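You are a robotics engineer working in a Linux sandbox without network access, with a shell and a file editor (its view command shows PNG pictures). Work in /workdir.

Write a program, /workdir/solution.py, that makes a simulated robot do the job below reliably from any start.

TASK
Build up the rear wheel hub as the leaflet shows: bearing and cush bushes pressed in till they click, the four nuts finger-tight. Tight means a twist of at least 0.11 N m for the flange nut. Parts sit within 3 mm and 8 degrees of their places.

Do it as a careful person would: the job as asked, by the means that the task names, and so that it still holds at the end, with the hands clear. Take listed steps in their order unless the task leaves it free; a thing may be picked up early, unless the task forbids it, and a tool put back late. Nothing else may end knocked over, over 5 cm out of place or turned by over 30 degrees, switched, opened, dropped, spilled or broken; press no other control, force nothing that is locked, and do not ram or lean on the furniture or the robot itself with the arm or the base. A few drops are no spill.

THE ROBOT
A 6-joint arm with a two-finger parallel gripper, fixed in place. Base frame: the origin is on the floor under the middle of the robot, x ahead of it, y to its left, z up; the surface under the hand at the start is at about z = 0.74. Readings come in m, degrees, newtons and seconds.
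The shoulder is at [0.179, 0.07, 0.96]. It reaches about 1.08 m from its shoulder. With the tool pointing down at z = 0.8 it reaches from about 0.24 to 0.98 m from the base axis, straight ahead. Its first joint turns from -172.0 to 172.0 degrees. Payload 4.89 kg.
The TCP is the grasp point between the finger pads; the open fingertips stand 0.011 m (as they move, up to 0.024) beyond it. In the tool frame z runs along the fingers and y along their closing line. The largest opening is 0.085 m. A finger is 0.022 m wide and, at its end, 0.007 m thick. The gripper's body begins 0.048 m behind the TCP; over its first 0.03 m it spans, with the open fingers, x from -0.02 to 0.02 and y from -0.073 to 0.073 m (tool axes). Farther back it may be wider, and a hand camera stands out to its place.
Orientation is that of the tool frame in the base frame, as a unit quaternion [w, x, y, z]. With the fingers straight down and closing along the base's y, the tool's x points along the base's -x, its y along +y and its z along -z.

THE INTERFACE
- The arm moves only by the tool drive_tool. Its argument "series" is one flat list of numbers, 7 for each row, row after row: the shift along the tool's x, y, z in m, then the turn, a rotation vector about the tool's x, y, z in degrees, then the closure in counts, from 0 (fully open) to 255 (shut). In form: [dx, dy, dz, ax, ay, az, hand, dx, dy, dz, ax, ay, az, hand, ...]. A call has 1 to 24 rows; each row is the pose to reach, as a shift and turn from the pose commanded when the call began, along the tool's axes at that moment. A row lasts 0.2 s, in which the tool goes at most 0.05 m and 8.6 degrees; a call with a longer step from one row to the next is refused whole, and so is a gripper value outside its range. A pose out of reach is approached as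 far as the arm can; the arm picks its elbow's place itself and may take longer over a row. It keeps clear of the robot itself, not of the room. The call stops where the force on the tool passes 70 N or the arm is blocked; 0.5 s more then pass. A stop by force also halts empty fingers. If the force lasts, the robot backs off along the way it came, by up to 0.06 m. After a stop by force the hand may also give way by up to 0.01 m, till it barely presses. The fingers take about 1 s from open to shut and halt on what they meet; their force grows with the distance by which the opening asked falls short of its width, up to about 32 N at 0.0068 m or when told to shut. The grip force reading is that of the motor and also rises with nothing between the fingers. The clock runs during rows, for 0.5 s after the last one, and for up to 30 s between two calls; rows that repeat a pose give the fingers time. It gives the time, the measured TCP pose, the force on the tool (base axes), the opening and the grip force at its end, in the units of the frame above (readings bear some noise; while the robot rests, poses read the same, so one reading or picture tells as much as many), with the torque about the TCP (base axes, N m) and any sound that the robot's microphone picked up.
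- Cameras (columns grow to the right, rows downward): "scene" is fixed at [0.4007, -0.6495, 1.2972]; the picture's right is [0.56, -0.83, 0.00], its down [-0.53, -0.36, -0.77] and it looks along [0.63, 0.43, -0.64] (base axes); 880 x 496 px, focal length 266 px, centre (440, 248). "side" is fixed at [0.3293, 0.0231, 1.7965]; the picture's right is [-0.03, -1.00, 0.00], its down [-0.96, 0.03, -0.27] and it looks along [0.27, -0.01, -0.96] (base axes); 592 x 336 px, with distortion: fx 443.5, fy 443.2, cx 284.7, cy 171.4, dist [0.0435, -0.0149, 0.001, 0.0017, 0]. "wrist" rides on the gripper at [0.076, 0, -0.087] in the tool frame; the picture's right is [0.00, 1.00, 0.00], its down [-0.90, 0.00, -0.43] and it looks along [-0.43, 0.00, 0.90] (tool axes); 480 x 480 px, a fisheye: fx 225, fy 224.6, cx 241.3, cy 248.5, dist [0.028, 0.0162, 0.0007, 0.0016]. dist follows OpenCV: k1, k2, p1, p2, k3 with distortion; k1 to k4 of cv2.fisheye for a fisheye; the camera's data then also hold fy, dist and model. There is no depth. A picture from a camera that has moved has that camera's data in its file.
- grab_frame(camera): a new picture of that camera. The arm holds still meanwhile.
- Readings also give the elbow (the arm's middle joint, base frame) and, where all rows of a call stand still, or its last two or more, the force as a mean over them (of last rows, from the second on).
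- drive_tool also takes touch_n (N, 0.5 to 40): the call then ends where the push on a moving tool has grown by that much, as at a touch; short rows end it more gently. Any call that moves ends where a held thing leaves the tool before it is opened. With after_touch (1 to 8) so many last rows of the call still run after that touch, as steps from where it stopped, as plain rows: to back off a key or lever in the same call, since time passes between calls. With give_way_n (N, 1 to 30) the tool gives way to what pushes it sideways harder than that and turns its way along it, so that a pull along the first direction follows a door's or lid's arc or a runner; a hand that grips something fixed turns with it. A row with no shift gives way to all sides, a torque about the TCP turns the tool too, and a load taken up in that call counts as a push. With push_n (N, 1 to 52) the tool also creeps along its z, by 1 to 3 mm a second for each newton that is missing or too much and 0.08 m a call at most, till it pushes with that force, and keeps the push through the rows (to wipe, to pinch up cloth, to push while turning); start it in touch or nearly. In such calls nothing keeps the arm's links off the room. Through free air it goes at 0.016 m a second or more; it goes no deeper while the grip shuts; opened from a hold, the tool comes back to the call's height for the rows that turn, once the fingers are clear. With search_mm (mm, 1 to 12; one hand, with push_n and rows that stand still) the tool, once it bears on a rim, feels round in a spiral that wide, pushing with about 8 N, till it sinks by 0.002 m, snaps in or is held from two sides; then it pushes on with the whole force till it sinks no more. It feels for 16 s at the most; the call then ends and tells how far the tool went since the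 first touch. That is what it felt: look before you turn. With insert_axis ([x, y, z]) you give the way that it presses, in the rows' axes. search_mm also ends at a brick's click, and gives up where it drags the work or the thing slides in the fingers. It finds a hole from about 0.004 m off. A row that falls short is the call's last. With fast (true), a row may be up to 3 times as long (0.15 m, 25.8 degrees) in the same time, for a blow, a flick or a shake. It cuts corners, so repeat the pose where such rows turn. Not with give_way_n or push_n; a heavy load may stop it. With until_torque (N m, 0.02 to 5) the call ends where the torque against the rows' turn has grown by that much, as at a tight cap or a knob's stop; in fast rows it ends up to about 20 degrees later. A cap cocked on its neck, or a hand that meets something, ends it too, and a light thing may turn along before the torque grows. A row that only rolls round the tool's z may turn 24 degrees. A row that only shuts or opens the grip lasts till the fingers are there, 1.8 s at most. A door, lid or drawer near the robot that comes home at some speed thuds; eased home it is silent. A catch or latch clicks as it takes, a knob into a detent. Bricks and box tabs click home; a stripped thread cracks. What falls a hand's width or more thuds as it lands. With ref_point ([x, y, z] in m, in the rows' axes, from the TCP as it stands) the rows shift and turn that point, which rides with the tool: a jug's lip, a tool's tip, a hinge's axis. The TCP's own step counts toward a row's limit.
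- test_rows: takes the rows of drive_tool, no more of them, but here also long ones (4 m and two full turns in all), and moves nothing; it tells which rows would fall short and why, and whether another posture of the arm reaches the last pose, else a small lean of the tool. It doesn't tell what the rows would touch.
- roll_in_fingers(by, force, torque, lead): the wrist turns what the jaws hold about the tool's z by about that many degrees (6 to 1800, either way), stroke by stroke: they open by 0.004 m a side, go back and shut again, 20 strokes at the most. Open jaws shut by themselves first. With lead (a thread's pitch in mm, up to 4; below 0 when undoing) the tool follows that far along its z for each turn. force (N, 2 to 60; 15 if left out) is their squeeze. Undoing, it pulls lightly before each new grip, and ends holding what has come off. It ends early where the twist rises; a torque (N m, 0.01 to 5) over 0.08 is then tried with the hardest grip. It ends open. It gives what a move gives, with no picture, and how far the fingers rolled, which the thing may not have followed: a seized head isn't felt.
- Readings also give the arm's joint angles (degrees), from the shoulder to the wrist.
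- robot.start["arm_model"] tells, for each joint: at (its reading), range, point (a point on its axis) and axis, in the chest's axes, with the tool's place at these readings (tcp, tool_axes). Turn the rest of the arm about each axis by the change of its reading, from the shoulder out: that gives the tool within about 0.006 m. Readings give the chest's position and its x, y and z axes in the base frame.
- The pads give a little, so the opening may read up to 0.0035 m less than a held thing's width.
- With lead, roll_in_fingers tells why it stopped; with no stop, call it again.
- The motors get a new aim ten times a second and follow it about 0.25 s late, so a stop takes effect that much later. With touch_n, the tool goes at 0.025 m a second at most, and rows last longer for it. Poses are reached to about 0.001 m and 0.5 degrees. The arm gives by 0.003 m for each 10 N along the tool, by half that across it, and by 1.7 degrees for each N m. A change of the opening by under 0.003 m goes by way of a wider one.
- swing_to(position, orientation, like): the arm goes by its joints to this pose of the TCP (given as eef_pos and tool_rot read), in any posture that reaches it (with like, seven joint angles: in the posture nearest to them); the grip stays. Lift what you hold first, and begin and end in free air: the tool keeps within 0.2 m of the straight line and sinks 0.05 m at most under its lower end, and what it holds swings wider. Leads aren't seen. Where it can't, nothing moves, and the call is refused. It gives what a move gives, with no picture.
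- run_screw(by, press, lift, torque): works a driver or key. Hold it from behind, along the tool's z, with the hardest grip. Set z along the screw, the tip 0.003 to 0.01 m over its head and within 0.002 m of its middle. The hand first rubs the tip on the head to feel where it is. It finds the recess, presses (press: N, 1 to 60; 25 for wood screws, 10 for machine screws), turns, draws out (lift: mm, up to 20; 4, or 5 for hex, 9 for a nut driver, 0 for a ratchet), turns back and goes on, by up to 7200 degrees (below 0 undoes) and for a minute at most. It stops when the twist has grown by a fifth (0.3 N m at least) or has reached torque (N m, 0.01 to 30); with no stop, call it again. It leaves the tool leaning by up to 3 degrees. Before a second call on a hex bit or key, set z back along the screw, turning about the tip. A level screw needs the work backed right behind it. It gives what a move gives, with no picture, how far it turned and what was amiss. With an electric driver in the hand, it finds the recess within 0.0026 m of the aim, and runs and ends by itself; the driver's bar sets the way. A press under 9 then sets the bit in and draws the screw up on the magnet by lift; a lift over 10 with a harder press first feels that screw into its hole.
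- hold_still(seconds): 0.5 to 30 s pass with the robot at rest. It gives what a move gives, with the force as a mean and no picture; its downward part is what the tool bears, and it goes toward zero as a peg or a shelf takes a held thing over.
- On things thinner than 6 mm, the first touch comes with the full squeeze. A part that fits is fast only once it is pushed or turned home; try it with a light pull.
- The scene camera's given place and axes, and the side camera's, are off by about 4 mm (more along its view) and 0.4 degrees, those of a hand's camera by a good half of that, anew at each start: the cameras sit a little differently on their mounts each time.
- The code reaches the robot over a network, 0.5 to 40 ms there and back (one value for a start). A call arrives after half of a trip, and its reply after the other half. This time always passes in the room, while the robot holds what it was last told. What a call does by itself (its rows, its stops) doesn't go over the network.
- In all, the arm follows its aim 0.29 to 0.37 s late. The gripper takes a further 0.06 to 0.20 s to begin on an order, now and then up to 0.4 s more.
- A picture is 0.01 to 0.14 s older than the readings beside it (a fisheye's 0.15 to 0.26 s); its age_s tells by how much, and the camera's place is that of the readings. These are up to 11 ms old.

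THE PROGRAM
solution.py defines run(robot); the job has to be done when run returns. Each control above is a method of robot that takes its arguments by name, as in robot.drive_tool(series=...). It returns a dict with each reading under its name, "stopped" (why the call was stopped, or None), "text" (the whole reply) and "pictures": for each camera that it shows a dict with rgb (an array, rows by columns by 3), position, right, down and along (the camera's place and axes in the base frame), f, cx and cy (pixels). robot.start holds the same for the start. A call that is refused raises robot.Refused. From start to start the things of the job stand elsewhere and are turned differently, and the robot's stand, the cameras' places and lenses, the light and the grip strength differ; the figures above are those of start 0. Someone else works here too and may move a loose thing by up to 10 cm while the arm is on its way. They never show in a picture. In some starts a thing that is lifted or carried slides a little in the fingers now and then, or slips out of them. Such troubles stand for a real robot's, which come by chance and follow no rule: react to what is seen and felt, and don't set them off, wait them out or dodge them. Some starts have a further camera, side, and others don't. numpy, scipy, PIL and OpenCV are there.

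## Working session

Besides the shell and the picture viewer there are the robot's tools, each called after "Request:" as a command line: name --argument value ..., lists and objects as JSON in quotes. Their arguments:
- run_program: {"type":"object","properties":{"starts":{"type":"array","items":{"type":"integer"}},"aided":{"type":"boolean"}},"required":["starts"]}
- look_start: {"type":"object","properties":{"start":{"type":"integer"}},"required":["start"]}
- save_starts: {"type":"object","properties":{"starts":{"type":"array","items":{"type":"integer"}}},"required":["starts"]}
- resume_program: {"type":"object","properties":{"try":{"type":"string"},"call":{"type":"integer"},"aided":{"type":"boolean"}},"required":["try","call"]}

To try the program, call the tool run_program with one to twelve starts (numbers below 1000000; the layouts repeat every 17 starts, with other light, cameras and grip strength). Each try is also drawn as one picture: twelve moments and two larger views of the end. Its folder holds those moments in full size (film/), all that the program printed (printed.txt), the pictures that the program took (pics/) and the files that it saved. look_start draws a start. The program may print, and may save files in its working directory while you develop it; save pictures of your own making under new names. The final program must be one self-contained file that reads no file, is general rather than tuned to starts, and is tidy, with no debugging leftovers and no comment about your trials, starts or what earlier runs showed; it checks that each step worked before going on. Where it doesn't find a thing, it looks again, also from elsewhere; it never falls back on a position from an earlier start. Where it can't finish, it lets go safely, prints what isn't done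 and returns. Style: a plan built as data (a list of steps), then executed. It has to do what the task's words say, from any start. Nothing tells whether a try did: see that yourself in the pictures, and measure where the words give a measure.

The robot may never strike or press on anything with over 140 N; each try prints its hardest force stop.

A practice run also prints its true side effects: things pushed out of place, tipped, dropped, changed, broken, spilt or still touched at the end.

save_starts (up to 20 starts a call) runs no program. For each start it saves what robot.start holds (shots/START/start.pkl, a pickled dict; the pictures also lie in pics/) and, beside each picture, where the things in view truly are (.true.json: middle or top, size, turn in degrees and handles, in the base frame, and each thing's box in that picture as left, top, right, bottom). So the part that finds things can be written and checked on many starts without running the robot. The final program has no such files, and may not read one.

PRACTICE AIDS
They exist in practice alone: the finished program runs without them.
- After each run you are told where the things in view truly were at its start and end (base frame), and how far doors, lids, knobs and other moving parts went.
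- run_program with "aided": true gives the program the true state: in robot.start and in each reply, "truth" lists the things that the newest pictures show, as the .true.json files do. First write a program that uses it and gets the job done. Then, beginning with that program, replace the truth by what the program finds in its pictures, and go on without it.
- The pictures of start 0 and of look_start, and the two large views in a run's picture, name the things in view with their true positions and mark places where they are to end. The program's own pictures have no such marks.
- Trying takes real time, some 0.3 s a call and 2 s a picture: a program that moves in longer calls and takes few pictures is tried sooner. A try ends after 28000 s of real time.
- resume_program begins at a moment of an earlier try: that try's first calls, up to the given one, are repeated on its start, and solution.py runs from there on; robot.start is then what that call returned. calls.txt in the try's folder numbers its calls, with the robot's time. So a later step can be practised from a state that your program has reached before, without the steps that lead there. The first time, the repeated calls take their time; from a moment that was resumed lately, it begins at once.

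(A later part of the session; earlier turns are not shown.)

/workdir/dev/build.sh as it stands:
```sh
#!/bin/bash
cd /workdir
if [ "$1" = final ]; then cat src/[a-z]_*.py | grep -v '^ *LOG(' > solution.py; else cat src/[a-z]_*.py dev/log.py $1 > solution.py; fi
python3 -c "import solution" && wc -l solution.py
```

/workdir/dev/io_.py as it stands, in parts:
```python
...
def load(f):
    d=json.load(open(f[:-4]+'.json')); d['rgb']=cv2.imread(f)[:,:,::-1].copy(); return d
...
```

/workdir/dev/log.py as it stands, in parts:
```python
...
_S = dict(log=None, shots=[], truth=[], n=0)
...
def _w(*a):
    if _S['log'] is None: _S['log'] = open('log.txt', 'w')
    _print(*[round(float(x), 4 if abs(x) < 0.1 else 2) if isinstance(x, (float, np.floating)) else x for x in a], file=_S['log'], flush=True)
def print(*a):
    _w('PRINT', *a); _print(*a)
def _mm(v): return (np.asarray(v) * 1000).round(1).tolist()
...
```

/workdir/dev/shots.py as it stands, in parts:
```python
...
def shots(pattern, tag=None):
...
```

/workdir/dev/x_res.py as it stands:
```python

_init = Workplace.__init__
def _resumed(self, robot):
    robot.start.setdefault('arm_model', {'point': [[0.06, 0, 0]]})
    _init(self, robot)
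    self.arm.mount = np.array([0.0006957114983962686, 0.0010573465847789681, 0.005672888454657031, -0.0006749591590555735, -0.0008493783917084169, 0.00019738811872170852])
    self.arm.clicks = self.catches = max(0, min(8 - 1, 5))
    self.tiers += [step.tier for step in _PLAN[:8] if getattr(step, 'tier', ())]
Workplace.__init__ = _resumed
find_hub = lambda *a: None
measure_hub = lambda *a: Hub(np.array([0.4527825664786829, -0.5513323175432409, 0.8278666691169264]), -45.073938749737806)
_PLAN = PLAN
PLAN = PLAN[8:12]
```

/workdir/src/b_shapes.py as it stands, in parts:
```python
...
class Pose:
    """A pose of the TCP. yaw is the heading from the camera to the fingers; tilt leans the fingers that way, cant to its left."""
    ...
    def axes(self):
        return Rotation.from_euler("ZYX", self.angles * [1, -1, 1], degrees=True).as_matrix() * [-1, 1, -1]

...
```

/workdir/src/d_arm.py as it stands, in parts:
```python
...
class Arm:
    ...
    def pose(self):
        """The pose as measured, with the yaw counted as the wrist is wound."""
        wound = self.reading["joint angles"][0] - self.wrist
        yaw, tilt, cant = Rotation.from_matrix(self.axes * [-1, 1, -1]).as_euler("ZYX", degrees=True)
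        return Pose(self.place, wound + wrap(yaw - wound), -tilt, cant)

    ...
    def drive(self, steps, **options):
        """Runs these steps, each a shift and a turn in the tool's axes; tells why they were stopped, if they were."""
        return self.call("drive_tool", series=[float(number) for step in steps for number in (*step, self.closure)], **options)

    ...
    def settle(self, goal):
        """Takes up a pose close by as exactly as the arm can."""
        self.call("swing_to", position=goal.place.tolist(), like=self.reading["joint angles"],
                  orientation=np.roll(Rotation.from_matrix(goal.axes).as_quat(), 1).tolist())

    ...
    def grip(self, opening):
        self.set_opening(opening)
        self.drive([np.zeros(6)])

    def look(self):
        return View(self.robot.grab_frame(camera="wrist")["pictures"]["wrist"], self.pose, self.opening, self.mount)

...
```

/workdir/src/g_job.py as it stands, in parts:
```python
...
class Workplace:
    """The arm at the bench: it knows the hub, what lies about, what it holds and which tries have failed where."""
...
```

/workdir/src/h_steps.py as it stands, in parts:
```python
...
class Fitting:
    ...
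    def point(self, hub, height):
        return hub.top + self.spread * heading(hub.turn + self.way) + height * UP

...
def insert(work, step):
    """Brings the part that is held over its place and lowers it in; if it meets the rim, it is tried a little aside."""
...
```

```bash
cd /workdir; cut -c1-330 runs/030_start75/log.txt
```

```text
 383.2 start [-1.5, 0.4, 54.0] wrist -17.8 F [1.4, 0.5, 0.1] T [0.0, -0.01, 0.04] op 0.0147 41.5 clicks 5
 386.2 open [-1.4, 0.4, 54.0] wrist -17.8 F [-0.1, 0.0, 0.1] T [0.0, -0.01, 0.02] op 0.0233 0.0 clicks 5
[{'name': 'flange nut', 'centre': [0.495, -0.552, 0.858], 'size': [0.018, 0.018, 0.012], 'yaw': 135.0, 'tilt': 0, 'foot_top_z': [0.852, 0.864]}]
 388.4 settled [0.0, 0.5, 53.3] wrist -17.7 F [0.3, 0.2, 0.0] T [-0.01, -0.02, 0.0] op 0.0233 0.1 clicks 5
 391.0 gripped [-0.1, 0.4, 53.3] wrist -17.7 F [-0.1, 0.3, -1.2] T [0.0, 0.05, 0.02] op 0.0149 11.5 clicks 5
 392.6 roll [-0.1, 0.4, 53.2] wrist 6.1 F [-0.6, 0.2, 2.4] T [-0.02, -0.01, -0.03] op 0.0149 11.5 clicks 5
 394.2 roll [0.0, 0.4, 53.2] wrist 30.0 F [-0.3, -0.5, 1.7] T [0.0, 0.0, -0.01] op 0.0149 11.4 clicks 5
 395.8 roll [0.1, 0.4, 53.1] wrist 54.3 F [0.3, 0.4, 3.0] T [0.01, 0.0, 0.01] op 0.0149 10.8 clicks 5
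 397.4 roll [0.1, 0.4, 53.0] wrist 78.2 F [2.6, -1.0, 2.1] T [-0.01, -0.03, -0.03] op 0.0149 11.7 clicks 5
 399.0 roll [0.2, 0.3, 52.9] wrist 102.1 F [3.0, -0.8, 2.9] T [0.0, -0.05, 0.01] op 0.0149 11.6 clicks 5
 400.6 roll [0.1, 0.2, 52.8] wrist 126.0 F [2.7, -1.0, 1.8] T [0.02, -0.07, 0.01] op 0.0149 11.4 clicks 5
 402.1 roll [0.1, -0.2, 52.3] wrist 149.7 F [-0.2, 0.3, -1.0] T [0.03, 0.0, 0.02] op 0.0149 11.4 clicks 5
 404.5 hard [0.1, -0.2, 52.4] wrist 149.7 F [0.0, 0.1, 0.6] T [0.04, -0.03, 0.0] op 0.0149 37.3 clicks 5
 406.1 push (1, 0) [0.1, -0.2, 52.4] wrist 149.7 F [0.2, -1.0, 0.9] T [0.0, -0.02, 0.0] op 0.0149 38.5 clicks 5
 407.7 push (1, 0) [0.2, -0.1, 52.4] wrist 149.7 F [-1.3, -2.7, -0.2] T [0.03, -0.01, 0.03] op 0.0149 37.9 clicks 5
 409.3 push (1, 0) [0.3, -0.1, 52.4] wrist 149.7 F [-3.6, 1.0, 0.6] T [0.07, 0.01, -0.03] op 0.0149 37.8 clicks 5
 410.9 push (1, 0) [0.3, -0.2, 52.3] wrist 149.8 F [-3.1, 0.9, 2.0] T [0.05, 0.06, -0.01] op 0.0149 37.6 clicks 5
 412.5 push (1, 0) [0.3, -0.2, 52.3] wrist 149.8 F [-3.5, 0.0, 3.3] T [0.06, 0.04, -0.01] op 0.0149 37.2 clicks 5
 414.3 back [0.3, -0.2, 52.3] wrist 149.7 F [0.5, 0.6, 3.2] T [0.04, 0.04, -0.04] op 0.0149 37.3 clicks 5
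 415.9 push (-1, 0) [0.3, -0.2, 52.3] wrist 149.7 F [-0.9, 0.4, 2.8] T [0.03, 0.02, -0.04] op 0.0149 37.6 clicks 5
 417.5 push (-1, 0) [0.2, -0.1, 52.4] wrist 149.6 F [2.5, -0.7, 2.5] T [-0.04, -0.03, -0.02] op 0.0149 37.8 clicks 5
 419.1 push (-1, 0) [0.2, -0.1, 52.4] wrist 149.6 F [2.0, -0.3, 2.8] T [-0.01, -0.06, 0.0] op 0.0149 37.7 clicks 5
 420.6 push (-1, 0) [-0.1, 0.1, 52.4] wrist 149.5 F [5.0, -0.3, 1.9] T [-0.01, -0.11, -0.01] op 0.0149 37.4 clicks 5
 422.2 push (-1, 0) [-0.2, 0.1, 52.4] wrist 149.5 F [4.4, -1.9, 2.5] T [-0.01, -0.07, 0.03] op 0.0149 37.6 clicks 5
 424.0 back [-0.1, 0.1, 52.3] wrist 149.6 F [0.5, -0.5, 2.3] T [0.02, -0.04, 0.03] op 0.0149 37.8 clicks 5
 425.6 push (0, 1) [-0.1, 0.1, 52.3] wrist 149.6 F [0.4, -0.6, 4.0] T [0.01, -0.06, 0.02] op 0.0149 37.5 clicks 5
 427.2 push (0, 1) [-0.1, 0.1, 52.3] wrist 149.6 F [0.2, -0.1, 3.3] T [0.02, -0.05, 0.01] op 0.0149 37.6 clicks 5
      heard pop, pop at 428.8
 428.8 push (0, 1) [-0.2, 0.5, 52.4] wrist 149.6 F [3.0, -3.0, 2.0] T [-0.11, -0.07, 0.02] op 0.0149 37.1 clicks 3
      heard snap at 430.4
 430.4 push (0, 1) [-0.3, 0.5, 52.3] wrist 149.6 F [2.2, -3.2, 2.7] T [-0.06, -0.05, 0.02] op 0.0149 37.5 clicks 4
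 432.0 push (0, 1) [0.0, 0.7, 52.3] wrist 149.7 F [1.6, -3.7, 2.8] T [-0.04, -0.02, -0.01] op 0.0149 37.9 clicks 4
      heard snap at 433.8
 433.8 back [0.1, 0.3, 52.3] wrist 149.7 F [0.1, -1.3, 3.5] T [-0.02, 0.01, -0.02] op 0.0149 37.4 clicks 5
 435.4 push (0, -1) [0.1, 0.2, 52.3] wrist 149.7 F [-0.4, 0.1, 2.1] T [-0.01, -0.02, 0.02] op 0.0149 37.2 clicks 5
      heard snap at 437.0
 437.0 push (0, -1) [0.0, -0.0, 52.4] wrist 149.7 F [0.3, 1.3, 3.1] T [-0.01, 0.02, -0.01] op 0.0149 37.4 clicks 6
 438.6 push (0, -1) [0.1, -0.0, 52.4] wrist 149.7 F [-0.2, 2.5, 2.8] T [0.0, 0.02, -0.03] op 0.0149 37.8 clicks 6
 440.1 push (0, -1) [0.1, -0.0, 52.4] wrist 149.7 F [0.8, 3.0, 4.0] T [0.03, 0.02, -0.01] op 0.0149 37.3 clicks 6
      heard pop at 441.7
 441.7 push (0, -1) [0.4, -0.6, 52.3] wrist 149.7 F [0.0, 3.9, 4.0] T [0.06, 0.0, -0.01] op 0.0149 37.2 clicks 5
      heard pop, snap at 443.5
 443.5 back [0.3, -0.5, 52.4] wrist 149.6 F [0.1, -3.0, 2.6] T [0.06, -0.03, 0.03] op 0.0149 37.4 clicks 5
```

```bash
cd /workdir; grep -n "heard\| top \|lowered" runs/029_start75/log.txt | cut -c1-150 | head -40; echo; grep -n "heard\| top \|lowered" runs/029_start75/log.txt | cut -c1-150 | tail -32; python3 - <<'E'
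import sys; sys.path.insert(0,'dev')
import pickle
f=open('runs/029_start75/shots.pkl','rb')
while True:
    try: s=pickle.load(f)
    except EOFError: break
    if s['tag'] in('inhand','end'):
        print(round(s['clock']), s.get('kind'), [(t['centre'][2],t['foot_top_z']) for t in s['truth'] if t['name']=='cush bush' and t['centre'][2]>0.8])
E
```

```text
8:   99 #59 lowered distance tube reached -29.8 off [-0.1, 0.2] F [-0.9, -1.0, -0.1]
9:  110 #65 top 4 N excess 0.2 clicks 0
15:  125 #77 lowered bearing reached -1.4 off [0.3, -0.0] F [-0.2, 0.0, -0.5]
16:  126 #78 lowered bearing reached -4.8 off [0.1, -0.6] F [-0.7, -1.0, 1.4]
17:      heard snap at 134.5
18:  136 #84 top 12 N excess 0.3 clicks 1
24:  152 #96 lowered cush bush 1 reached -11.0 off [-0.2, 0.2] F [1.1, -0.1, 0.0]
25:      heard snap at 160.6
26:  162 #102 top 12 N excess 0.4 clicks 2
32:  179 #114 lowered cush bush 2 reached -10.8 off [0.1, -0.1] F [-0.3, -0.3, -0.5]
33:      heard snap at 188.0
34:  189 #120 top 12 N excess 0.4 clicks 3
40:  207 #132 lowered cush bush 3 reached -11.1 off [-0.1, 0.3] F [0.0, 0.0, -0.1]
41:      heard snap at 216.2
42:  217 #138 top 12 N excess 0.2 clicks 4
48:  235 #150 lowered cush bush 4 reached -10.2 off [-0.1, -0.3] F [0.1, -0.1, -0.4]
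49:      heard snap at 244.3
50:  245 #156 top 12 N excess 0.3 clicks 5
56:  266 #169 lowered sprocket carrier reached -16.3 off [-0.4, -0.0] F [-0.3, -0.3, -3.4]
57:  275 #175 top 4 N excess 0.2 clicks 5
63:  292 #187 lowered sprocket reached 22.72 off [-0.3, 0.6] F [-1.7, 0.0, -5.7]
64:  301 #193 top 4 N excess 0.0 clicks 5
65:  308 #197 top 4 N excess -0.2 clicks 5
76:  381 #234 lowered flange nut 1 reached 23.8 off [-0.2, -0.0] F [-0.1, 0.6, -0.9]
77:      heard pop at 383.1
81:      heard pop, snap at 398.4
83:      heard snap at 401.6
85:      heard pop at 407.6
91:      heard pop at 427.9
94:      heard pop at 437.1
96:      heard snap, snap at 438.5
97:      heard pop, snap at 443.1
117:      heard snap at 487.9
118:  488 #297 lowered flange nut 2 reached 23.4 off [0.0, -0.4] F [-2.0, 0.1, 0.4]
145:  575 #346 lowered flange nut 3 reached 23.79 off [-0.2, -0.3] F [0.5, 0.5, -1.1]
146:      heard pop, pop, pop at 577.4
148:      heard snap at 579.0
149:      heard snap at 583.2
151:      heard pop, snap at 586.4
153:      heard pop at 592.2

83:      heard snap at 401.6
85:      heard pop at 407.6
91:      heard pop at 427.9
94:      heard pop at 437.1
96:      heard snap, snap at 438.5
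97:      heard pop, snap at 443.1
117:      heard snap at 487.9
118:  488 #297 lowered flange nut 2 reached 23.4 off [0.0, -0.4] F [-2.0, 0.1, 0.4]
145:  575 #346 lowered flange nut 3 reached 23.79 off [-0.2, -0.3] F [0.5, 0.5, -1.1]
146:      heard pop, pop, pop at 577.4
148:      heard snap at 579.0
149:      heard snap at 583.2
151:      heard pop, snap at 586.4
153:      heard pop at 592.2
157:      heard snap at 604.0
159:      heard pop at 609.4
161:      heard snap at 612.6
165:      heard pop, snap at 627.0
167:      heard pop, snap at 630.1
176:      heard pop, pop, pop at 642.4
189:      heard snap, snap, snap, snap at 681.3
190:  681 #410 lowered flange nut 4 reached 23.3 off [0.2, -0.6] F [-0.2, -0.4, -0.3]
205:      heard pop, pop at 743.3
207:      heard snap at 744.1
209:      heard snap, pop at 745.1
212:      heard snap at 746.7
216:  765 #453 top 10 N excess 0.2 clicks 5
217:  776 #458 top 10 N excess 0.1 clicks 5
218:  787 #463 top 10 N excess 0.3 clicks 5
219:  798 #468 top 10 N excess 0.4 clicks 5
244: 1028 #572 lowered axle collar reached 14.2 off [-0.0, -0.2] F [0.1, -0.8, 0.5]
245: 1038 #578 top 4 N excess 0.4 clicks 5
95 distance tube []
122 bearing []
148 cush bush [(0.854, [0.842, 0.866])]
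176 cush bush [(0.818, [0.806, 0.83]), (0.849, [0.837, 0.861])]
204 cush bush [(0.818, [0.806, 0.83]), (0.852, [0.84, 0.864]), (0.818, [0.806, 0.83])]
232 cush bush [(0.818, [0.806, 0.83]), (0.818, [0.806, 0.83]), (0.818, [0.806, 0.83]), (0.854, [0.842, 0.866])]
261 sprocket carrier [(0.818, [0.806, 0.83]), (0.818, [0.806, 0.83]), (0.818, [0.806, 0.83]), (0.818, [0.806, 0.83])]
289 sprocket [(0.818, [0.806, 0.83]), (0.818, [0.806, 0.83]), (0.818, [0.806, 0.83]), (0.818, [0.806, 0.83])]
377 flange nut [(0.818, [0.806, 0.83]), (0.818, [0.806, 0.83]), (0.818, [0.806, 0.83]), (0.818, [0.806, 0.83])]
484 flange nut [(0.818, [0.806, 0.83]), (0.818, [0.806, 0.83]), (0.818, [0.806, 0.83]), (0.818, [0.806, 0.83])]
572 flange nut [(0.818, [0.806, 0.83]), (0.818, [0.806, 0.83]), (0.818, [0.806, 0.83]), (0.818, [0.806, 0.83])]
678 flange nut [(0.818, [0.806, 0.83]), (0.818, [0.806, 0.83]), (0.818, [0.806, 0.83]), (0.818, [0.806, 0.83])]
1025 axle collar [(0.818, [0.806, 0.83]), (0.818, [0.806, 0.83]), (0.818, [0.806, 0.83]), (0.818, [0.806, 0.83])]
1040 None [(0.818, [0.806, 0.83]), (0.818, [0.806, 0.83]), (0.818, [0.806, 0.83]), (0.818, [0.806, 0.83])]
```

```bash
cd /workdir; cat > dev/x2.py <<'E'

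def run(robot):
    work = Workplace(robot); arm = work.arm; work.hub = measure_hub(); step = _PLAN[8]
    arm.closure = 255
    _w(robot.start.get('heard'))
    def show(tag):
        r = arm.reading
        _w('%6.1f' % r['clock'], tag, _mm(arm.place - step.point(work.hub, 0)), 'wrist', arm.wrist, 'F', r['contact_force'], 'T', r['torque'], 'op', r['opening'], r['grasp_force'], 'clicks', arm.clicks)
    def still(n=4): arm.drive([np.zeros(6)] * n)
    def nut():
        arm.look(); _w('    ', [(t['centre'], t['yaw'], t['tilt']) for t in _S['truth'] if math.dist(t['centre'], step.point(work.hub, 0.03)) < 0.015])
    def centre(z):
        for k in range(4):
            err = step.point(work.hub, z) - arm.place
            if np.linalg.norm(err[:2]) < 0.00015 and abs(err[2]) < 0.0005: break
            arm.drive([(*(err @ arm.axes), 0, 0, 0)]); show('  centre')
    arm.grip(0.024); still(); show('open')
    for d in ((1, 0), (-1, 0), (0, 1), (0, -1)):
        for k in range(5):
            arm.drive([(*(np.array([*d, 0.]) * 0.0003 @ arm.axes), 0, 0, 0)]); show('free %s' % (d,))
    z = 0.0535
    centre(z); nut()
    turned = 0
    for k in range(7):
        arm.grip(0.014); show('gripped')
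        for part in range(3):
            by = (160 - arm.wrist) / (3 - part)
            n = math.ceil(by / 23.9)
            arm.drive([(0, 0, 0, 0, 0, by * (i + 1) / n) for i in range(n)]); turned += by; show('roll %d' % turned)
        nut()
        arm.grip(0.02)
        by = -150 - arm.wrist; n = math.ceil(-by / 23.9)
        arm.drive([(0, 0, 0.001 * (i + 1) / n, 0, 0, by * (i + 1) / n) for i in range(n)]); show('back')
        z -= 0.001
        centre(z)
E
cat dev/x_res.py dev/x2.py > dev/x.py; dev/build.sh dev/x.py
```

```text
1431 solution.py
```

Request:
resume_program --try "029_start75" --call 234 --aided true

```text
start 75: the program ran to its end; ended at 496 s after 104 calls; force stops 0; side effects: none; picture: runs/031_start75/film.png
truly, at the start (base frame, m): distance tube middle [0.365, -0.484, 0.762], turned 122.0 degrees; sprocket carrier middle [0.368, -0.754, 0.761], turned -144.0 degrees; bright drive sprocket middle [0.562, -0.356, 0.757], turned -126.0 degrees; axle collar middle [0.518, -0.666, 0.75], turned -165.0 degrees; wheel bearing middle [0.564, -0.59, 0.746], turned -36.0 degrees; cush bush middle [0.409, -0.414, 0.752], turned -28.0 degrees; cush bush middle [0.249, -0.842, 0.752], turned -161.0 degrees; cush bush middle [0.241, -0.777, 0.752], turned -122.0 degrees; cush bush middle [0.195, -0.85, 0.752], turned -114.0 degrees; flange nut middle [0.791, -0.347, 0.746], turned 40.0 degrees; flange nut middle [0.683, -0.51, 0.746], turned 46.0 degrees; flange nut middle [0.691, -0.28, 0.746], turned -52.0 degrees; flange nut middle [0.724, -0.335, 0.746], turned 14.0 degrees; sprocket board middle [0.562, -0.356, 0.747], turned -126.0 degrees
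truly, at the end (base frame, m): sprocket carrier middle [0.453, -0.551, 0.833], turned -135.0 degrees; bright drive sprocket middle [0.453, -0.551, 0.841], turned -134.0 degrees; axle collar middle [0.518, -0.666, 0.75], turned -165.0 degrees; flange nut middle [0.791, -0.347, 0.746], turned 40.0 degrees; flange nut middle [0.496, -0.551, 0.853], turned 132.0 degrees; flange nut middle [0.691, -0.28, 0.746], turned -52.0 degrees; flange nut middle [0.724, -0.335, 0.746], turned 14.0 degrees; sprocket board middle [0.562, -0.356, 0.747], turned -126.0 degrees; hub leaflet middle [0.707, -0.7, 0.873], turned -137.0 degrees
```

```bash
cd /workdir; cut -c1-230 runs/031_start75/log.txt
```

```text
pop
 385.0 open [-1.8, 0.6, 54.0] wrist -17.8 F [0.3, 0.3, -0.2] T [-0.01, -0.01, 0.0] op 0.0238 0.0 clicks 5
 385.8 free (1, 0) [-0.6, 0.5, 54.0] wrist -17.7 F [-0.2, 0.2, 0.8] T [0.0, -0.01, 0.02] op 0.0238 0.0 clicks 5
 386.6 free (1, 0) [0.4, 0.4, 53.9] wrist -17.7 F [0.0, 0.5, 0.5] T [0.02, -0.03, -0.01] op 0.0238 0.1 clicks 5
 387.4 free (1, 0) [0.4, 0.4, 53.9] wrist -17.7 F [0.1, -1.0, -1.2] T [0.01, 0.01, 0.0] op 0.0238 0.0 clicks 5
 388.1 free (1, 0) [0.4, 0.4, 53.9] wrist -17.7 F [0.5, 0.0, -0.3] T [-0.02, 0.0, -0.01] op 0.0238 0.1 clicks 5
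 388.9 free (1, 0) [1.3, 0.3, 52.8] wrist -17.6 F [-0.3, 0.0, -0.4] T [-0.01, 0.02, 0.01] op 0.0238 0.0 clicks 5
 389.7 free (-1, 0) [0.5, 1.3, 54.3] wrist -17.6 F [-0.1, 1.0, 0.5] T [0.03, 0.01, -0.01] op 0.0238 0.0 clicks 5
 390.5 free (-1, 0) [0.5, 1.3, 54.2] wrist -17.6 F [0.4, 0.0, -0.5] T [-0.01, -0.03, -0.01] op 0.0238 0.0 clicks 5
 391.3 free (-1, 0) [-0.3, 1.3, 54.1] wrist -17.7 F [-0.3, -0.4, -1.0] T [-0.01, 0.02, 0.0] op 0.0238 0.0 clicks 5
 392.1 free (-1, 0) [-0.5, 0.3, 54.0] wrist -17.7 F [0.4, 0.6, 0.2] T [0.04, -0.02, 0.0] op 0.0238 0.1 clicks 5
 392.9 free (-1, 0) [-0.5, 0.4, 55.0] wrist -17.7 F [0.0, 0.0, -0.4] T [0.0, 0.03, 0.0] op 0.0238 0.0 clicks 5
 393.7 free (0, 1) [-0.8, 1.4, 55.0] wrist -17.7 F [0.5, 0.2, 0.4] T [0.0, 0.0, 0.02] op 0.0238 0.1 clicks 5
 394.5 free (0, 1) [-0.8, 1.4, 55.1] wrist -17.7 F [0.5, -0.1, 0.5] T [-0.01, 0.05, 0.0] op 0.0238 0.0 clicks 5
 395.3 free (0, 1) [-0.8, 1.4, 55.1] wrist -17.7 F [0.6, 0.3, -0.1] T [0.01, -0.03, -0.02] op 0.0238 0.1 clicks 5
 396.1 free (0, 1) [-0.9, 1.4, 55.0] wrist -17.7 F [-0.3, 0.8, -0.3] T [0.0, 0.0, -0.01] op 0.0238 0.1 clicks 5
 396.9 free (0, 1) [-0.4, 2.4, 55.0] wrist -17.6 F [-1.1, 0.7, 0.4] T [-0.03, -0.01, 0.02] op 0.0238 0.2 clicks 5
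 397.7 free (0, -1) [-0.5, 1.5, 55.2] wrist -17.7 F [-0.1, 0.5, 0.6] T [0.01, 0.01, -0.01] op 0.0238 0.0 clicks 5
 398.5 free (0, -1) [-1.5, 1.4, 54.1] wrist -17.8 F [-0.7, -0.4, 0.0] T [0.0, 0.0, -0.03] op 0.0238 0.1 clicks 5
 399.3 free (0, -1) [-1.5, 1.4, 54.2] wrist -17.8 F [-0.3, -0.2, 0.7] T [0.02, -0.02, 0.0] op 0.0238 0.1 clicks 5
 400.1 free (0, -1) [-1.3, 0.2, 54.4] wrist -17.8 F [0.2, -0.3, -0.9] T [-0.02, -0.01, 0.0] op 0.0238 0.3 clicks 5
 400.8 free (0, -1) [-1.3, 0.2, 54.4] wrist -17.8 F [-0.7, -0.1, -0.1] T [0.02, -0.01, 0.01] op 0.0238 0.1 clicks 5
 401.6   centre [0.8, 0.5, 53.4] wrist -17.6 F [0.5, -0.6, 0.4] T [0.03, 0.0, -0.03] op 0.0238 0.1 clicks 5
 402.4   centre [-0.2, 0.3, 53.3] wrist -17.7 F [0.2, -0.9, 0.8] T [0.0, 0.02, 0.0] op 0.0238 0.0 clicks 5
 403.2   centre [-0.1, 0.3, 53.3] wrist -17.7 F [-0.5, -0.8, 1.0] T [0.03, 0.02, 0.01] op 0.0238 0.0 clicks 5
 404.0   centre [-0.1, 0.3, 53.2] wrist -17.7 F [0.1, 0.1, -0.5] T [0.04, 0.02, 0.02] op 0.0238 0.0 clicks 5
     [([0.496, -0.552, 0.858], 135.0, 0)]
 405.1 gripped [-0.3, 0.2, 53.3] wrist -17.7 F [-0.5, -1.0, -0.2] T [-0.01, -0.01, 0.02] op 0.0149 4.2 clicks 5
 406.2 roll 59 [-0.4, -0.7, 53.4] wrist 41.8 F [-0.7, 0.1, -1.3] T [-0.02, 0.04, -0.05] op 0.0135 0.0 clicks 5
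 407.4 roll 118 [-0.8, -0.3, 53.2] wrist 100.7 F [0.0, 0.2, -1.0] T [0.01, 0.02, 0.01] op 0.0143 1.9 clicks 5
 408.6 roll 177 [-0.5, -0.3, 53.4] wrist 160.1 F [0.6, 0.5, -0.5] T [0.01, 0.02, 0.0] op 0.0143 2.3 clicks 5
     [([0.496, -0.552, 0.857], 2.0, 0)]
 412.8 back [0.6, -0.4, 52.2] wrist -150.3 F [0.1, 0.5, -0.8] T [0.01, -0.02, 0.06] op 0.0204 0.0 clicks 5
 413.6   centre [-0.6, -0.4, 52.3] wrist -150.1 F [0.2, -1.5, -0.3] T [0.01, -0.02, 0.0] op 0.0204 0.0 clicks 5
 414.4   centre [-0.3, -0.6, 53.3] wrist -150.1 F [0.0, -0.5, -0.3] T [0.02, 0.03, 0.02] op 0.0204 0.2 clicks 5
 415.2   centre [0.6, 0.6, 52.1] wrist -150.0 F [-0.7, -0.6, 0.5] T [0.01, 0.01, 0.03] op 0.0204 0.1 clicks 5
 416.0   centre [-0.4, -0.5, 53.4] wrist -150.1 F [0.5, 0.4, 0.4] T [0.01, 0.0, -0.01] op 0.0204 0.1 clicks 5
 417.0 gripped [-0.3, -0.5, 53.4] wrist -150.1 F [-0.2, -0.4, 0.7] T [-0.01, 0.03, -0.02] op 0.0144 0.3 clicks 5
      heard pop, snap at 418.6
 418.6 roll 281 [-0.3, -0.3, 53.1] wrist -46.7 F [0.3, -0.6, -0.2] T [-0.04, -0.01, -0.01] op 0.0144 0.0 clicks 5
 420.2 roll 384 [0.1, 0.2, 52.3] wrist 56.7 F [-0.4, 0.0, -0.5] T [0.02, 0.0, -0.01] op 0.0144 0.0 clicks 5
 421.8 roll 487 [0.1, 0.1, 52.8] wrist 160.0 F [-0.4, 0.0, -0.6] T [-0.01, -0.01, 0.02] op 0.0144 1.1 clicks 5
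     [([0.496, -0.552, 0.857], -125.0, 0)]
 426.1 back [-0.4, -0.7, 52.1] wrist -150.2 F [0.1, 0.0, -0.2] T [-0.01, 0.0, -0.01] op 0.0205 0.1 clicks 5
 426.9   centre [-0.4, 0.3, 51.0] wrist -150.2 F [0.1, 0.2, -0.7] T [0.0, 0.01, -0.02] op 0.0205 0.1 clicks 5
 427.6   centre [-0.3, 0.4, 52.3] wrist -150.2 F [0.4, -0.5, 0.4] T [0.01, 0.02, -0.01] op 0.0205 0.0 clicks 5
 428.4   centre [0.6, 0.3, 51.6] wrist -150.1 F [-0.7, -0.8, 0.3] T [0.04, -0.02, 0.02] op 0.0205 0.0 clicks 5
 429.2   centre [0.8, 0.4, 50.4] wrist -150.1 F [-0.2, 0.3, 0.8] T [0.0, 0.02, 0.0] op 0.0205 0.1 clicks 5
 430.2 gripped [-0.4, 0.5, 50.6] wrist -150.2 F [-0.7, -0.5, -0.1] T [0.01, -0.01, 0.03] op 0.0142 0.0 clicks 5
 431.8 roll 591 [-0.3, 0.3, 50.2] wrist -46.5 F [-1.0, -0.7, 0.3] T [-0.02, -0.04, 0.0] op 0.0142 0.5 clicks 5
 433.4 roll 694 [0.2, -0.2, 50.7] wrist 56.9 F [0.0, 0.5, 1.0] T [-0.01, 0.0, -0.01] op 0.0147 2.0 clicks 5
 435.0 roll 797 [0.5, -0.5, 49.7] wrist 159.9 F [1.7, 1.8, 0.7] T [0.06, -0.06, 0.02] op 0.0147 1.5 clicks 5
     [([0.496, -0.551, 0.856], 145.0, 0)]
 439.2 back [0.6, 0.8, 49.9] wrist -150.0 F [-0.3, -0.2, -1.6] T [0.01, 0.01, 0.01] op 0.0196 0.1 clicks 5
 440.0   centre [-0.4, -0.2, 50.4] wrist -149.9 F [-0.2, 1.0, -0.2] T [-0.03, 0.02, 0.0] op 0.0196 0.0 clicks 5
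 440.8   centre [-0.4, -0.2, 50.4] wrist -149.9 F [-0.2, -1.3, -0.6] T [-0.03, 0.03, 0.01] op 0.0196 0.0 clicks 5
 441.6   centre [0.7, -0.3, 50.2] wrist -149.8 F [-0.2, -0.4, -0.2] T [0.0, -0.03, 0.0] op 0.0196 0.0 clicks 5
 442.4   centre [-0.4, 0.8, 51.5] wrist -149.8 F [0.2, -0.2, 0.1] T [0.0, 0.01, 0.03] op 0.0196 0.0 clicks 5
 443.4 gripped [0.0, 0.8, 51.5] wrist -150.3 F [2.3, 0.0, -0.3] T [-0.01, -0.03, -0.01] op 0.015 4.3 clicks 5
 445.0 roll 900 [0.1, -0.0, 51.2] wrist -46.7 F [-0.6, 0.3, -0.1] T [0.01, 0.03, 0.01] op 0.0143 2.0 clicks 5
 446.6 roll 1004 [0.1, -0.1, 50.8] wrist 56.8 F [-0.3, 0.8, 0.0] T [0.01, 0.05, 0.01] op 0.0143 2.5 clicks 5
 448.2 roll 1107 [-0.3, 0.6, 50.4] wrist 159.9 F [3.4, 0.3, -0.5] T [0.03, -0.03, 0.02] op 0.0152 3.2 clicks 5
     [([0.496, -0.551, 0.855], -111.0, 0)]
 452.4 back [-0.3, -0.3, 49.8] wrist -150.2 F [-0.9, -0.3, 0.9] T [0.0, 0.0, -0.02] op 0.0193 0.1 clicks 5
 453.2   centre [-0.4, -0.4, 49.6] wrist -149.9 F [0.6, -0.2, 0.3] T [-0.01, 0.02, 0.0] op 0.0193 0.0 clicks 5
 454.0   centre [0.8, -0.3, 49.5] wrist -149.8 F [0.1, 0.8, 0.4] T [0.0, 0.01, 0.01] op 0.0193 0.1 clicks 5
 454.8   centre [0.8, 0.6, 49.6] wrist -149.8 F [-0.1, -0.7, -0.4] T [0.01, 0.04, -0.01] op 0.0193 0.1 clicks 5
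 455.6   centre [-0.1, 0.5, 48.6] wrist -149.9 F [0.1, -0.2, -0.6] T [-0.01, 0.0, -0.02] op 0.0193 0.1 clicks 5
 456.6 gripped [0.1, 0.5, 48.6] wrist -149.9 F [1.2, -0.6, -0.9] T [-0.02, -0.01, -0.02] op 0.0145 1.7 clicks 5
 458.2 roll 1210 [-1.0, 0.6, 48.8] wrist -46.6 F [0.2, 0.0, -2.4] T [0.0, 0.03, 0.0] op 0.0145 2.4 clicks 5
 459.8 roll 1313 [0.1, 0.5, 48.6] wrist 56.7 F [2.5, -0.5, -0.2] T [-0.01, -0.05, 0.01] op 0.0145 2.3 clicks 5
 461.4 roll 1417 [-0.9, 0.3, 48.8] wrist 159.8 F [0.3, 2.8, -0.1] T [0.07, 0.03, 0.03] op 0.0146 4.2 clicks 5
     [([0.496, -0.552, 0.854], -47.0, 0)]
 465.6 back [-0.7, -0.1, 48.1] wrist -150.1 F [-0.1, 0.1, 0.4] T [-0.03, 0.0, 0.01] op 0.0196 0.1 clicks 5
 466.4   centre [-0.7, -0.0, 48.0] wrist -149.9 F [-0.4, 0.7, 0.5] T [0.01, 0.0, -0.04] op 0.0196 0.1 clicks 5
 467.1   centre [-0.3, -0.2, 48.9] wrist -149.9 F [0.3, 0.3, 0.2] T [-0.03, -0.02, 0.0] op 0.0196 0.1 clicks 5
 467.9   centre [-0.3, -0.2, 48.8] wrist -149.9 F [-1.0, -0.5, 0.2] T [0.01, -0.01, -0.01] op 0.0196 0.0 clicks 5
 468.7   centre [0.4, -0.2, 49.0] wrist -149.8 F [-0.8, 0.3, 0.2] T [0.06, 0.03, 0.01] op 0.0196 0.1 clicks 5
 469.7 gripped [0.4, 1.0, 49.1] wrist -149.8 F [-1.3, 0.6, 0.3] T [0.02, 0.02, -0.04] op 0.0147 2.4 clicks 5
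      heard pop, snap at 471.3
 471.3 roll 1520 [0.6, 0.4, 48.4] wrist -46.4 F [0.3, -3.2, 1.6] T [-0.06, 0.0, 0.03] op 0.0147 3.5 clicks 5
 472.9 roll 1623 [0.7, 0.9, 48.1] wrist 57.0 F [-1.2, -0.9, -2.1] T [-0.06, 0.04, -0.03] op 0.0148 3.8 clicks 5
 474.5 roll 1726 [0.8, -0.0, 48.1] wrist 159.8 F [-0.5, -0.5, 0.7] T [0.0, 0.0, 0.03] op 0.0148 3.8 clicks 5
     [([0.496, -0.551, 0.853], 12.0, 0)]
 478.8 back [1.2, 0.9, 48.1] wrist -150.0 F [0.3, 0.2, -0.7] T [0.03, 0.01, -0.02] op 0.0197 0.0 clicks 5
 479.6   centre [0.1, -0.0, 46.9] wrist -150.1 F [0.9, 0.6, -0.4] T [0.0, -0.01, 0.0] op 0.0197 0.2 clicks 5
 480.4   centre [0.1, 0.1, 48.5] wrist -150.1 F [0.0, 0.3, -0.3] T [0.0, 0.01, -0.01] op 0.0197 0.1 clicks 5
 481.2   centre [0.2, -0.1, 47.2] wrist -150.1 F [-0.4, 0.0, -0.2] T [0.0, 0.01, 0.02] op 0.0197 0.0 clicks 5
 482.0   centre [0.2, -0.1, 47.3] wrist -150.1 F [-1.3, 0.0, 0.0] T [0.02, 0.01, 0.0] op 0.0197 0.0 clicks 5
 483.8 gripped [0.2, -0.1, 47.4] wrist -150.1 F [0.3, 0.2, -0.3] T [0.04, 0.02, -0.01] op 0.0143 1.1 clicks 5
 485.3 roll 1830 [0.0, 0.3, 47.1] wrist -46.9 F [-0.6, -0.1, 0.7] T [0.0, 0.02, 0.01] op 0.0149 2.0 clicks 5
 486.9 roll 1933 [0.3, 0.8, 46.9] wrist 56.8 F [1.0, 0.8, 0.0] T [0.02, -0.02, 0.01] op 0.0149 2.0 clicks 5
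 488.5 roll 2036 [0.3, 0.2, 46.6] wrist 159.8 F [0.4, -0.2, -0.2] T [0.03, -0.03, 0.01] op 0.0149 2.6 clicks 5
     [([0.496, -0.551, 0.853], 132.0, 0)]
 492.7 back [-0.5, -0.4, 45.1] wrist -150.3 F [0.5, -0.4, 0.3] T [0.02, -0.02, 0.01] op 0.0195 0.2 clicks 5
 493.5   centre [-0.4, -0.4, 47.3] wrist -150.1 F [0.9, 1.2, -0.4] T [-0.02, 0.01, -0.03] op 0.0195 0.2 clicks 5
 494.3   centre [-0.3, 0.8, 46.2] wrist -150.0 F [-0.3, -0.4, 0.7] T [0.0, -0.05, -0.03] op 0.0195 0.0 clicks 5
 495.1   centre [-0.5, -0.5, 46.5] wrist -150.1 F [0.5, 0.3, 0.2] T [0.01, 0.01, -0.02] op 0.0195 0.1 clicks 5
 495.9   centre [1.0, 0.4, 46.3] wrist -149.9 F [-0.2, -0.5, 0.0] T [0.04, 0.01, 0.01] op 0.0195 0.0 clicks 5
```

```bash
cd /workdir; cat > dev/x2.py <<'E'

def run(robot):
    work = Workplace(robot); arm = work.arm; work.hub = measure_hub(); step = _PLAN[8]
    arm.closure = 255
    _w(robot.start.get('heard'), step.point(work.hub, 0) * 1000)
    def show(tag):
        r = arm.reading
        _w('%6.1f' % r['clock'], tag, _mm(arm.place - step.point(work.hub, 0)), 'lean', _mm(arm.axes[:2, 2]), 'wrist', arm.wrist, 'F', r['contact_force'], 'T', r['torque'], 'op', r['opening'], r['grasp_force'], 'clicks', arm.clicks)
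    def still(n=4): arm.drive([np.zeros(6)] * n)
    def nut():
        arm.look(); _w('    ', [(t['centre'], t['yaw'], t['tilt']) for t in _S['truth'] if math.dist(t['centre'], step.point(work.hub, 0.03)) < 0.015])
    arm.grip(0.024); still(); show('open')
    yaw = arm.pose.yaw
    for d in ((1, 0), (0, 1)):
        for k in range(-3, 4):
            arm.settle(Pose(step.point(work.hub, 0.0535) + np.array([*d, 0.]) * 0.00025 * k, yaw)); show('swing %s %.2f' % (d, k * .25))
            if k in (-2, 1): still(1); show('   still')
    z = 0.0535
    arm.settle(Pose(step.point(work.hub, z), yaw)); show('settled')
    turned = 0
    for k in range(6):
        arm.grip(0.0115); show('gripped')
        for part in range(3):
            by = (160 - arm.wrist) / (3 - part)
            n = math.ceil(by / 23.9)
            arm.drive([(0, 0, 0, 0, 0, by * (i + 1) / n) for i in range(n)], give_way_n=1); turned += by; show('roll %d' % turned)
        nut()
        arm.grip(0.02)
        by = -140 - arm.wrist; n = math.ceil(-by / 23.9)
        arm.drive([(0, 0, 0, 0, 0, by * (i + 1) / n) for i in range(n)]); show('back')
E
cat dev/x_res.py dev/x2.py > dev/x.py; dev/build.sh dev/x.py
```

```text
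1426 solution.py
```

Request:
resume_program --try "029_start75" --call 234 --aided true

```text
start 75: the program ran to its end; ended at 459 s after 63 calls; force stops 0; side effects: none; picture: runs/032_start75/film.png
truly, at the start (base frame, m): distance tube middle [0.365, -0.484, 0.762], turned 122.0 degrees; sprocket carrier middle [0.368, -0.754, 0.761], turned -144.0 degrees; bright drive sprocket middle [0.562, -0.356, 0.757], turned -126.0 degrees; axle collar middle [0.518, -0.666, 0.75], turned -165.0 degrees; wheel bearing middle [0.564, -0.59, 0.746], turned -36.0 degrees; cush bush middle [0.409, -0.414, 0.752], turned -28.0 degrees; cush bush middle [0.249, -0.842, 0.752], turned -161.0 degrees; cush bush middle [0.241, -0.777, 0.752], turned -122.0 degrees; cush bush middle [0.195, -0.85, 0.752], turned -114.0 degrees; flange nut middle [0.791, -0.347, 0.746], turned 40.0 degrees; flange nut middle [0.683, -0.51, 0.746], turned 46.0 degrees; flange nut middle [0.691, -0.28, 0.746], turned -52.0 degrees; flange nut middle [0.724, -0.335, 0.746], turned 14.0 degrees; sprocket board middle [0.562, -0.356, 0.747], turned -126.0 degrees
truly, at the end (base frame, m): sprocket carrier middle [0.453, -0.551, 0.833], turned -135.0 degrees; bright drive sprocket middle [0.453, -0.551, 0.841], turned -134.0 degrees; axle collar middle [0.518, -0.666, 0.75], turned -165.0 degrees; flange nut middle [0.791, -0.347, 0.746], turned 40.0 degrees; flange nut middle [0.496, -0.551, 0.852], turned -100.0 degrees; flange nut middle [0.691, -0.28, 0.746], turned -52.0 degrees; flange nut middle [0.724, -0.335, 0.746], turned 14.0 degrees; sprocket board middle [0.562, -0.356, 0.747], turned -126.0 degrees; hub leaflet middle [0.707, -0.7, 0.873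], turned -137.0 degrees
```

```bash
cd /workdir; cut -c1-230 runs/032_start75/log.txt
```

```text
pop [ 495.7825 -551.3878  827.8667]
 385.0 open [-1.5, 0.5, 53.8] lean [-1.8, 0.8] wrist -17.8 F [0.1, -0.3, 0.1] T [0.02, 0.01, -0.04] op 0.0238 0.0 clicks 5
 385.8 swing (1, 0) -0.75 [-0.4, 0.3, 53.8] lean [-1.8, 0.8] wrist -17.7 F [-0.1, 0.0, 0.1] T [-0.01, 0.01, 0.03] op 0.0238 0.0 clicks 5
 386.6 swing (1, 0) -0.50 [-0.4, 0.4, 53.8] lean [-1.8, 0.8] wrist -17.7 F [-0.2, 0.5, -0.1] T [0.03, -0.01, -0.01] op 0.0238 0.0 clicks 5
 387.4    still [-0.4, 0.3, 53.8] lean [-1.8, 0.8] wrist -17.7 F [0.1, -0.5, 0.0] T [-0.03, -0.01, -0.03] op 0.0238 0.1 clicks 5
 388.2 swing (1, 0) -0.25 [-0.4, 0.3, 53.8] lean [-1.8, 0.8] wrist -17.7 F [0.0, -0.7, 0.1] T [-0.04, -0.05, 0.01] op 0.0238 0.0 clicks 5
 388.9 swing (1, 0) 0.00 [-0.4, 0.4, 53.8] lean [-1.8, 0.8] wrist -17.7 F [0.0, 0.0, 0.5] T [0.0, -0.01, -0.02] op 0.0238 0.0 clicks 5
 389.7 swing (1, 0) 0.25 [0.5, 0.2, 53.7] lean [-1.8, 0.8] wrist -17.6 F [-0.3, -0.7, -0.3] T [0.0, -0.02, -0.01] op 0.0238 0.1 clicks 5
 390.5    still [0.5, 0.2, 53.8] lean [-1.8, 0.8] wrist -17.6 F [0.5, -1.2, 0.1] T [0.04, 0.02, 0.03] op 0.0238 0.0 clicks 5
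 391.3 swing (1, 0) 0.50 [0.5, 0.2, 53.8] lean [-1.8, 0.8] wrist -17.6 F [-0.2, -0.1, 0.1] T [0.02, 0.0, 0.02] op 0.0238 0.0 clicks 5
 392.1 swing (1, 0) 0.75 [0.5, 0.2, 53.8] lean [-1.8, 0.8] wrist -17.7 F [-0.5, -0.2, -0.8] T [-0.01, 0.01, 0.05] op 0.0238 0.1 clicks 5
 392.9 swing (0, 1) -0.75 [0.6, -0.8, 53.7] lean [-1.8, 0.8] wrist -17.7 F [-1.0, -0.3, 0.6] T [0.0, 0.0, -0.02] op 0.0238 0.1 clicks 5
 393.7 swing (0, 1) -0.50 [0.7, -0.8, 53.8] lean [-1.8, 0.8] wrist -17.7 F [-0.5, 0.4, 0.6] T [0.01, 0.04, -0.02] op 0.0238 0.0 clicks 5
 394.5    still [0.7, -0.8, 53.8] lean [-1.8, 0.8] wrist -17.7 F [0.4, -0.1, 0.1] T [-0.03, 0.0, 0.0] op 0.0238 0.1 clicks 5
 395.3 swing (0, 1) -0.25 [0.7, -0.8, 53.8] lean [-1.8, 0.8] wrist -17.7 F [0.0, 0.6, -0.1] T [0.0, 0.02, -0.03] op 0.0238 0.1 clicks 5
 396.1 swing (0, 1) 0.00 [-0.8, 0.3, 53.9] lean [-1.8, 0.8] wrist -17.7 F [0.5, 0.2, 0.4] T [0.0, 0.0, 0.02] op 0.0238 0.1 clicks 5
 396.9 swing (0, 1) 0.25 [-0.8, 0.3, 53.8] lean [-1.8, 0.8] wrist -17.7 F [0.5, -0.1, 0.5] T [-0.01, 0.05, 0.0] op 0.0238 0.0 clicks 5
 397.7    still [-0.8, 0.3, 53.8] lean [-1.8, 0.8] wrist -17.7 F [0.6, 0.3, -0.1] T [0.03, -0.01, 0.03] op 0.0238 0.0 clicks 5
 398.5 swing (0, 1) 0.50 [-0.8, 0.3, 53.8] lean [-1.8, 0.8] wrist -17.7 F [0.0, 0.1, -0.3] T [0.02, -0.01, 0.0] op 0.0238 0.1 clicks 5
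 399.3 swing (0, 1) 0.75 [-0.8, 0.3, 53.8] lean [-1.8, 0.8] wrist -17.7 F [-1.1, 0.7, 0.4] T [-0.03, -0.01, 0.02] op 0.0238 0.2 clicks 5
 400.1 settled [-0.8, 0.3, 53.8] lean [-1.8, 0.8] wrist -17.7 F [-0.5, 0.6, 0.2] T [-0.01, 0.02, 0.02] op 0.0238 0.0 clicks 5
 401.2 gripped [-0.8, 0.3, 53.8] lean [-1.8, 0.8] wrist -17.7 F [-0.1, -0.4, 0.0] T [-0.04, -0.01, 0.0] op 0.0148 10.8 clicks 5
 402.4 roll 59 [-0.4, 0.4, 53.6] lean [0.4, 2.8] wrist 41.8 F [0.7, 0.6, -0.3] T [-0.01, 0.02, 0.02] op 0.0148 10.5 clicks 5
 403.6 roll 118 [0.4, -0.0, 53.6] lean [2.3, -1.7] wrist 100.9 F [0.1, -1.4, -0.4] T [-0.02, -0.01, 0.08] op 0.0148 11.5 clicks 5
 404.8 roll 177 [0.3, -0.5, 53.4] lean [3.0, -3.3] wrist 159.8 F [-0.3, -0.7, 0.5] T [-0.01, 0.01, 0.04] op 0.0148 10.5 clicks 5
     [([0.496, -0.551, 0.857], -42.0, 0)]
 409.1 back [-0.5, -0.4, 53.6] lean [-0.9, 4.4] wrist -140.2 F [-0.9, 1.0, 0.5] T [0.02, 0.0, 0.01] op 0.0204 0.0 clicks 5
      heard snap at 410.1
 410.1 gripped [-0.2, -0.2, 53.6] lean [0.3, 2.8] wrist -140.1 F [1.7, 0.0, 1.0] T [-0.03, -0.01, 0.04] op 0.0148 11.7 clicks 6
 411.6 roll 277 [-0.3, 0.1, 53.3] lean [2.0, -0.4] wrist -39.9 F [-0.2, -0.2, 0.2] T [0.02, 0.0, 0.0] op 0.0148 12.6 clicks 6
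 413.2 roll 377 [0.0, 0.1, 52.6] lean [1.8, 1.0] wrist 60.0 F [1.2, 0.1, -0.3] T [0.0, -0.06, 0.0] op 0.0148 12.6 clicks 6
 414.8 roll 477 [0.0, -0.1, 52.3] lean [0.7, 1.9] wrist 160.0 F [0.2, -0.4, 0.1] T [0.0, -0.02, 0.0] op 0.0148 12.5 clicks 6
     [([0.496, -0.551, 0.856], 18.0, 0)]
 419.0 back [-0.5, -0.4, 52.9] lean [-2.5, 3.1] wrist -140.1 F [0.1, 0.2, 0.4] T [0.01, 0.01, -0.02] op 0.0203 0.0 clicks 6
 420.0 gripped [-0.2, -0.5, 52.8] lean [-2.5, 3.1] wrist -140.1 F [1.6, -0.1, 0.6] T [-0.01, -0.02, 0.03] op 0.0145 12.5 clicks 6
 421.6 roll 577 [-0.4, -0.2, 52.5] lean [2.4, 1.6] wrist -40.1 F [-0.5, -0.8, 0.0] T [-0.03, 0.0, 0.01] op 0.0145 12.3 clicks 6
 423.2 roll 677 [-0.4, 0.1, 52.3] lean [1.0, -1.8] wrist 60.1 F [-0.2, -0.4, -0.7] T [0.02, -0.03, 0.0] op 0.0145 12.3 clicks 6
 424.8 roll 777 [-0.3, -0.2, 51.9] lean [0.0, -0.0] wrist 160.0 F [0.8, 0.7, -1.2] T [-0.02, 0.01, -0.02] op 0.0145 12.3 clicks 6
     [([0.496, -0.551, 0.855], 78.0, 0)]
 429.0 back [0.2, 0.1, 53.0] lean [0.3, 2.8] wrist -140.2 F [0.4, -0.9, -0.3] T [0.03, -0.02, 0.0] op 0.0206 0.1 clicks 6
 430.0 gripped [-0.1, 0.2, 53.0] lean [0.3, 2.8] wrist -140.1 F [-0.1, 0.2, -0.6] T [-0.04, 0.01, 0.0] op 0.0148 12.7 clicks 6
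 431.6 roll 877 [0.0, 0.1, 52.6] lean [3.9, -0.8] wrist -40.2 F [-0.3, 0.2, -0.6] T [0.02, -0.02, 0.03] op 0.0148 12.4 clicks 6
 433.2 roll 977 [-0.2, -0.1, 52.3] lean [-2.6, -3.7] wrist 60.1 F [-0.8, -0.1, -0.1] T [0.04, -0.03, 0.02] op 0.0148 12.2 clicks 6
 434.8 roll 1077 [-0.2, -0.0, 51.9] lean [-1.1, 2.6] wrist 159.9 F [-0.8, 0.1, 0.2] T [0.0, -0.01, 0.01] op 0.0148 12.2 clicks 6
     [([0.496, -0.551, 0.854], 138.0, 0)]
 439.0 back [-0.6, -1.3, 52.6] lean [0.0, 0.0] wrist -140.0 F [0.3, -0.6, 0.4] T [0.0, 0.0, 0.0] op 0.0205 0.2 clicks 6
 440.0 gripped [-0.4, -1.3, 52.6] lean [0.0, 0.0] wrist -140.0 F [0.3, 0.2, 0.3] T [-0.01, -0.02, 0.0] op 0.0148 12.4 clicks 6
 441.6 roll 1177 [-1.0, -0.1, 52.1] lean [-1.2, 4.3] wrist -40.2 F [0.2, 2.9, 0.8] T [0.06, 0.04, 0.0] op 0.0148 12.6 clicks 6
      heard pop, pop at 443.2
 443.2 roll 1277 [-0.1, 0.5, 52.4] lean [7.2, -0.7] wrist 60.3 F [2.0, -0.1, 0.9] T [-0.03, -0.04, 0.03] op 0.0148 12.3 clicks 4
      heard snap at 444.8
 444.8 roll 1377 [0.6, -0.2, 51.8] lean [1.9, -0.7] wrist 159.8 F [-0.1, -2.1, 0.1] T [-0.02, 0.02, 0.0] op 0.0148 12.9 clicks 5
     [([0.496, -0.551, 0.853], -161.0, 0)]
 449.0 back [0.9, -0.0, 51.6] lean [0.3, 2.8] wrist -139.9 F [-0.5, -0.4, -0.6] T [-0.01, 0.01, -0.01] op 0.0202 0.0 clicks 5
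 450.0 gripped [0.0, 0.4, 51.8] lean [-1.2, 1.6] wrist -139.9 F [-2.2, 2.3, 0.6] T [0.02, 0.0, 0.0] op 0.0148 12.6 clicks 5
 451.6 roll 1477 [-0.3, 0.5, 51.6] lean [2.7, 3.5] wrist -40.1 F [-0.4, 0.4, 0.3] T [0.0, -0.01, 0.06] op 0.0148 12.3 clicks 5
 453.2 roll 1577 [-0.1, 0.6, 51.3] lean [1.0, -1.8] wrist 60.2 F [-0.8, -0.8, 0.7] T [0.0, 0.0, 0.03] op 0.0148 12.3 clicks 5
 454.8 roll 1677 [-0.2, 0.3, 50.8] lean [0.0, -0.0] wrist 160.0 F [-0.4, 0.3, -0.6] T [0.01, -0.01, -0.02] op 0.0148 12.6 clicks 5
     [([0.496, -0.551, 0.852], -100.0, 0)]
 459.0 back [-0.3, 1.2, 52.4] lean [0.3, 2.8] wrist -140.0 F [-0.2, 0.1, 0.0] T [-0.01, 0.0, -0.02] op 0.0204 0.1 clicks 5
```

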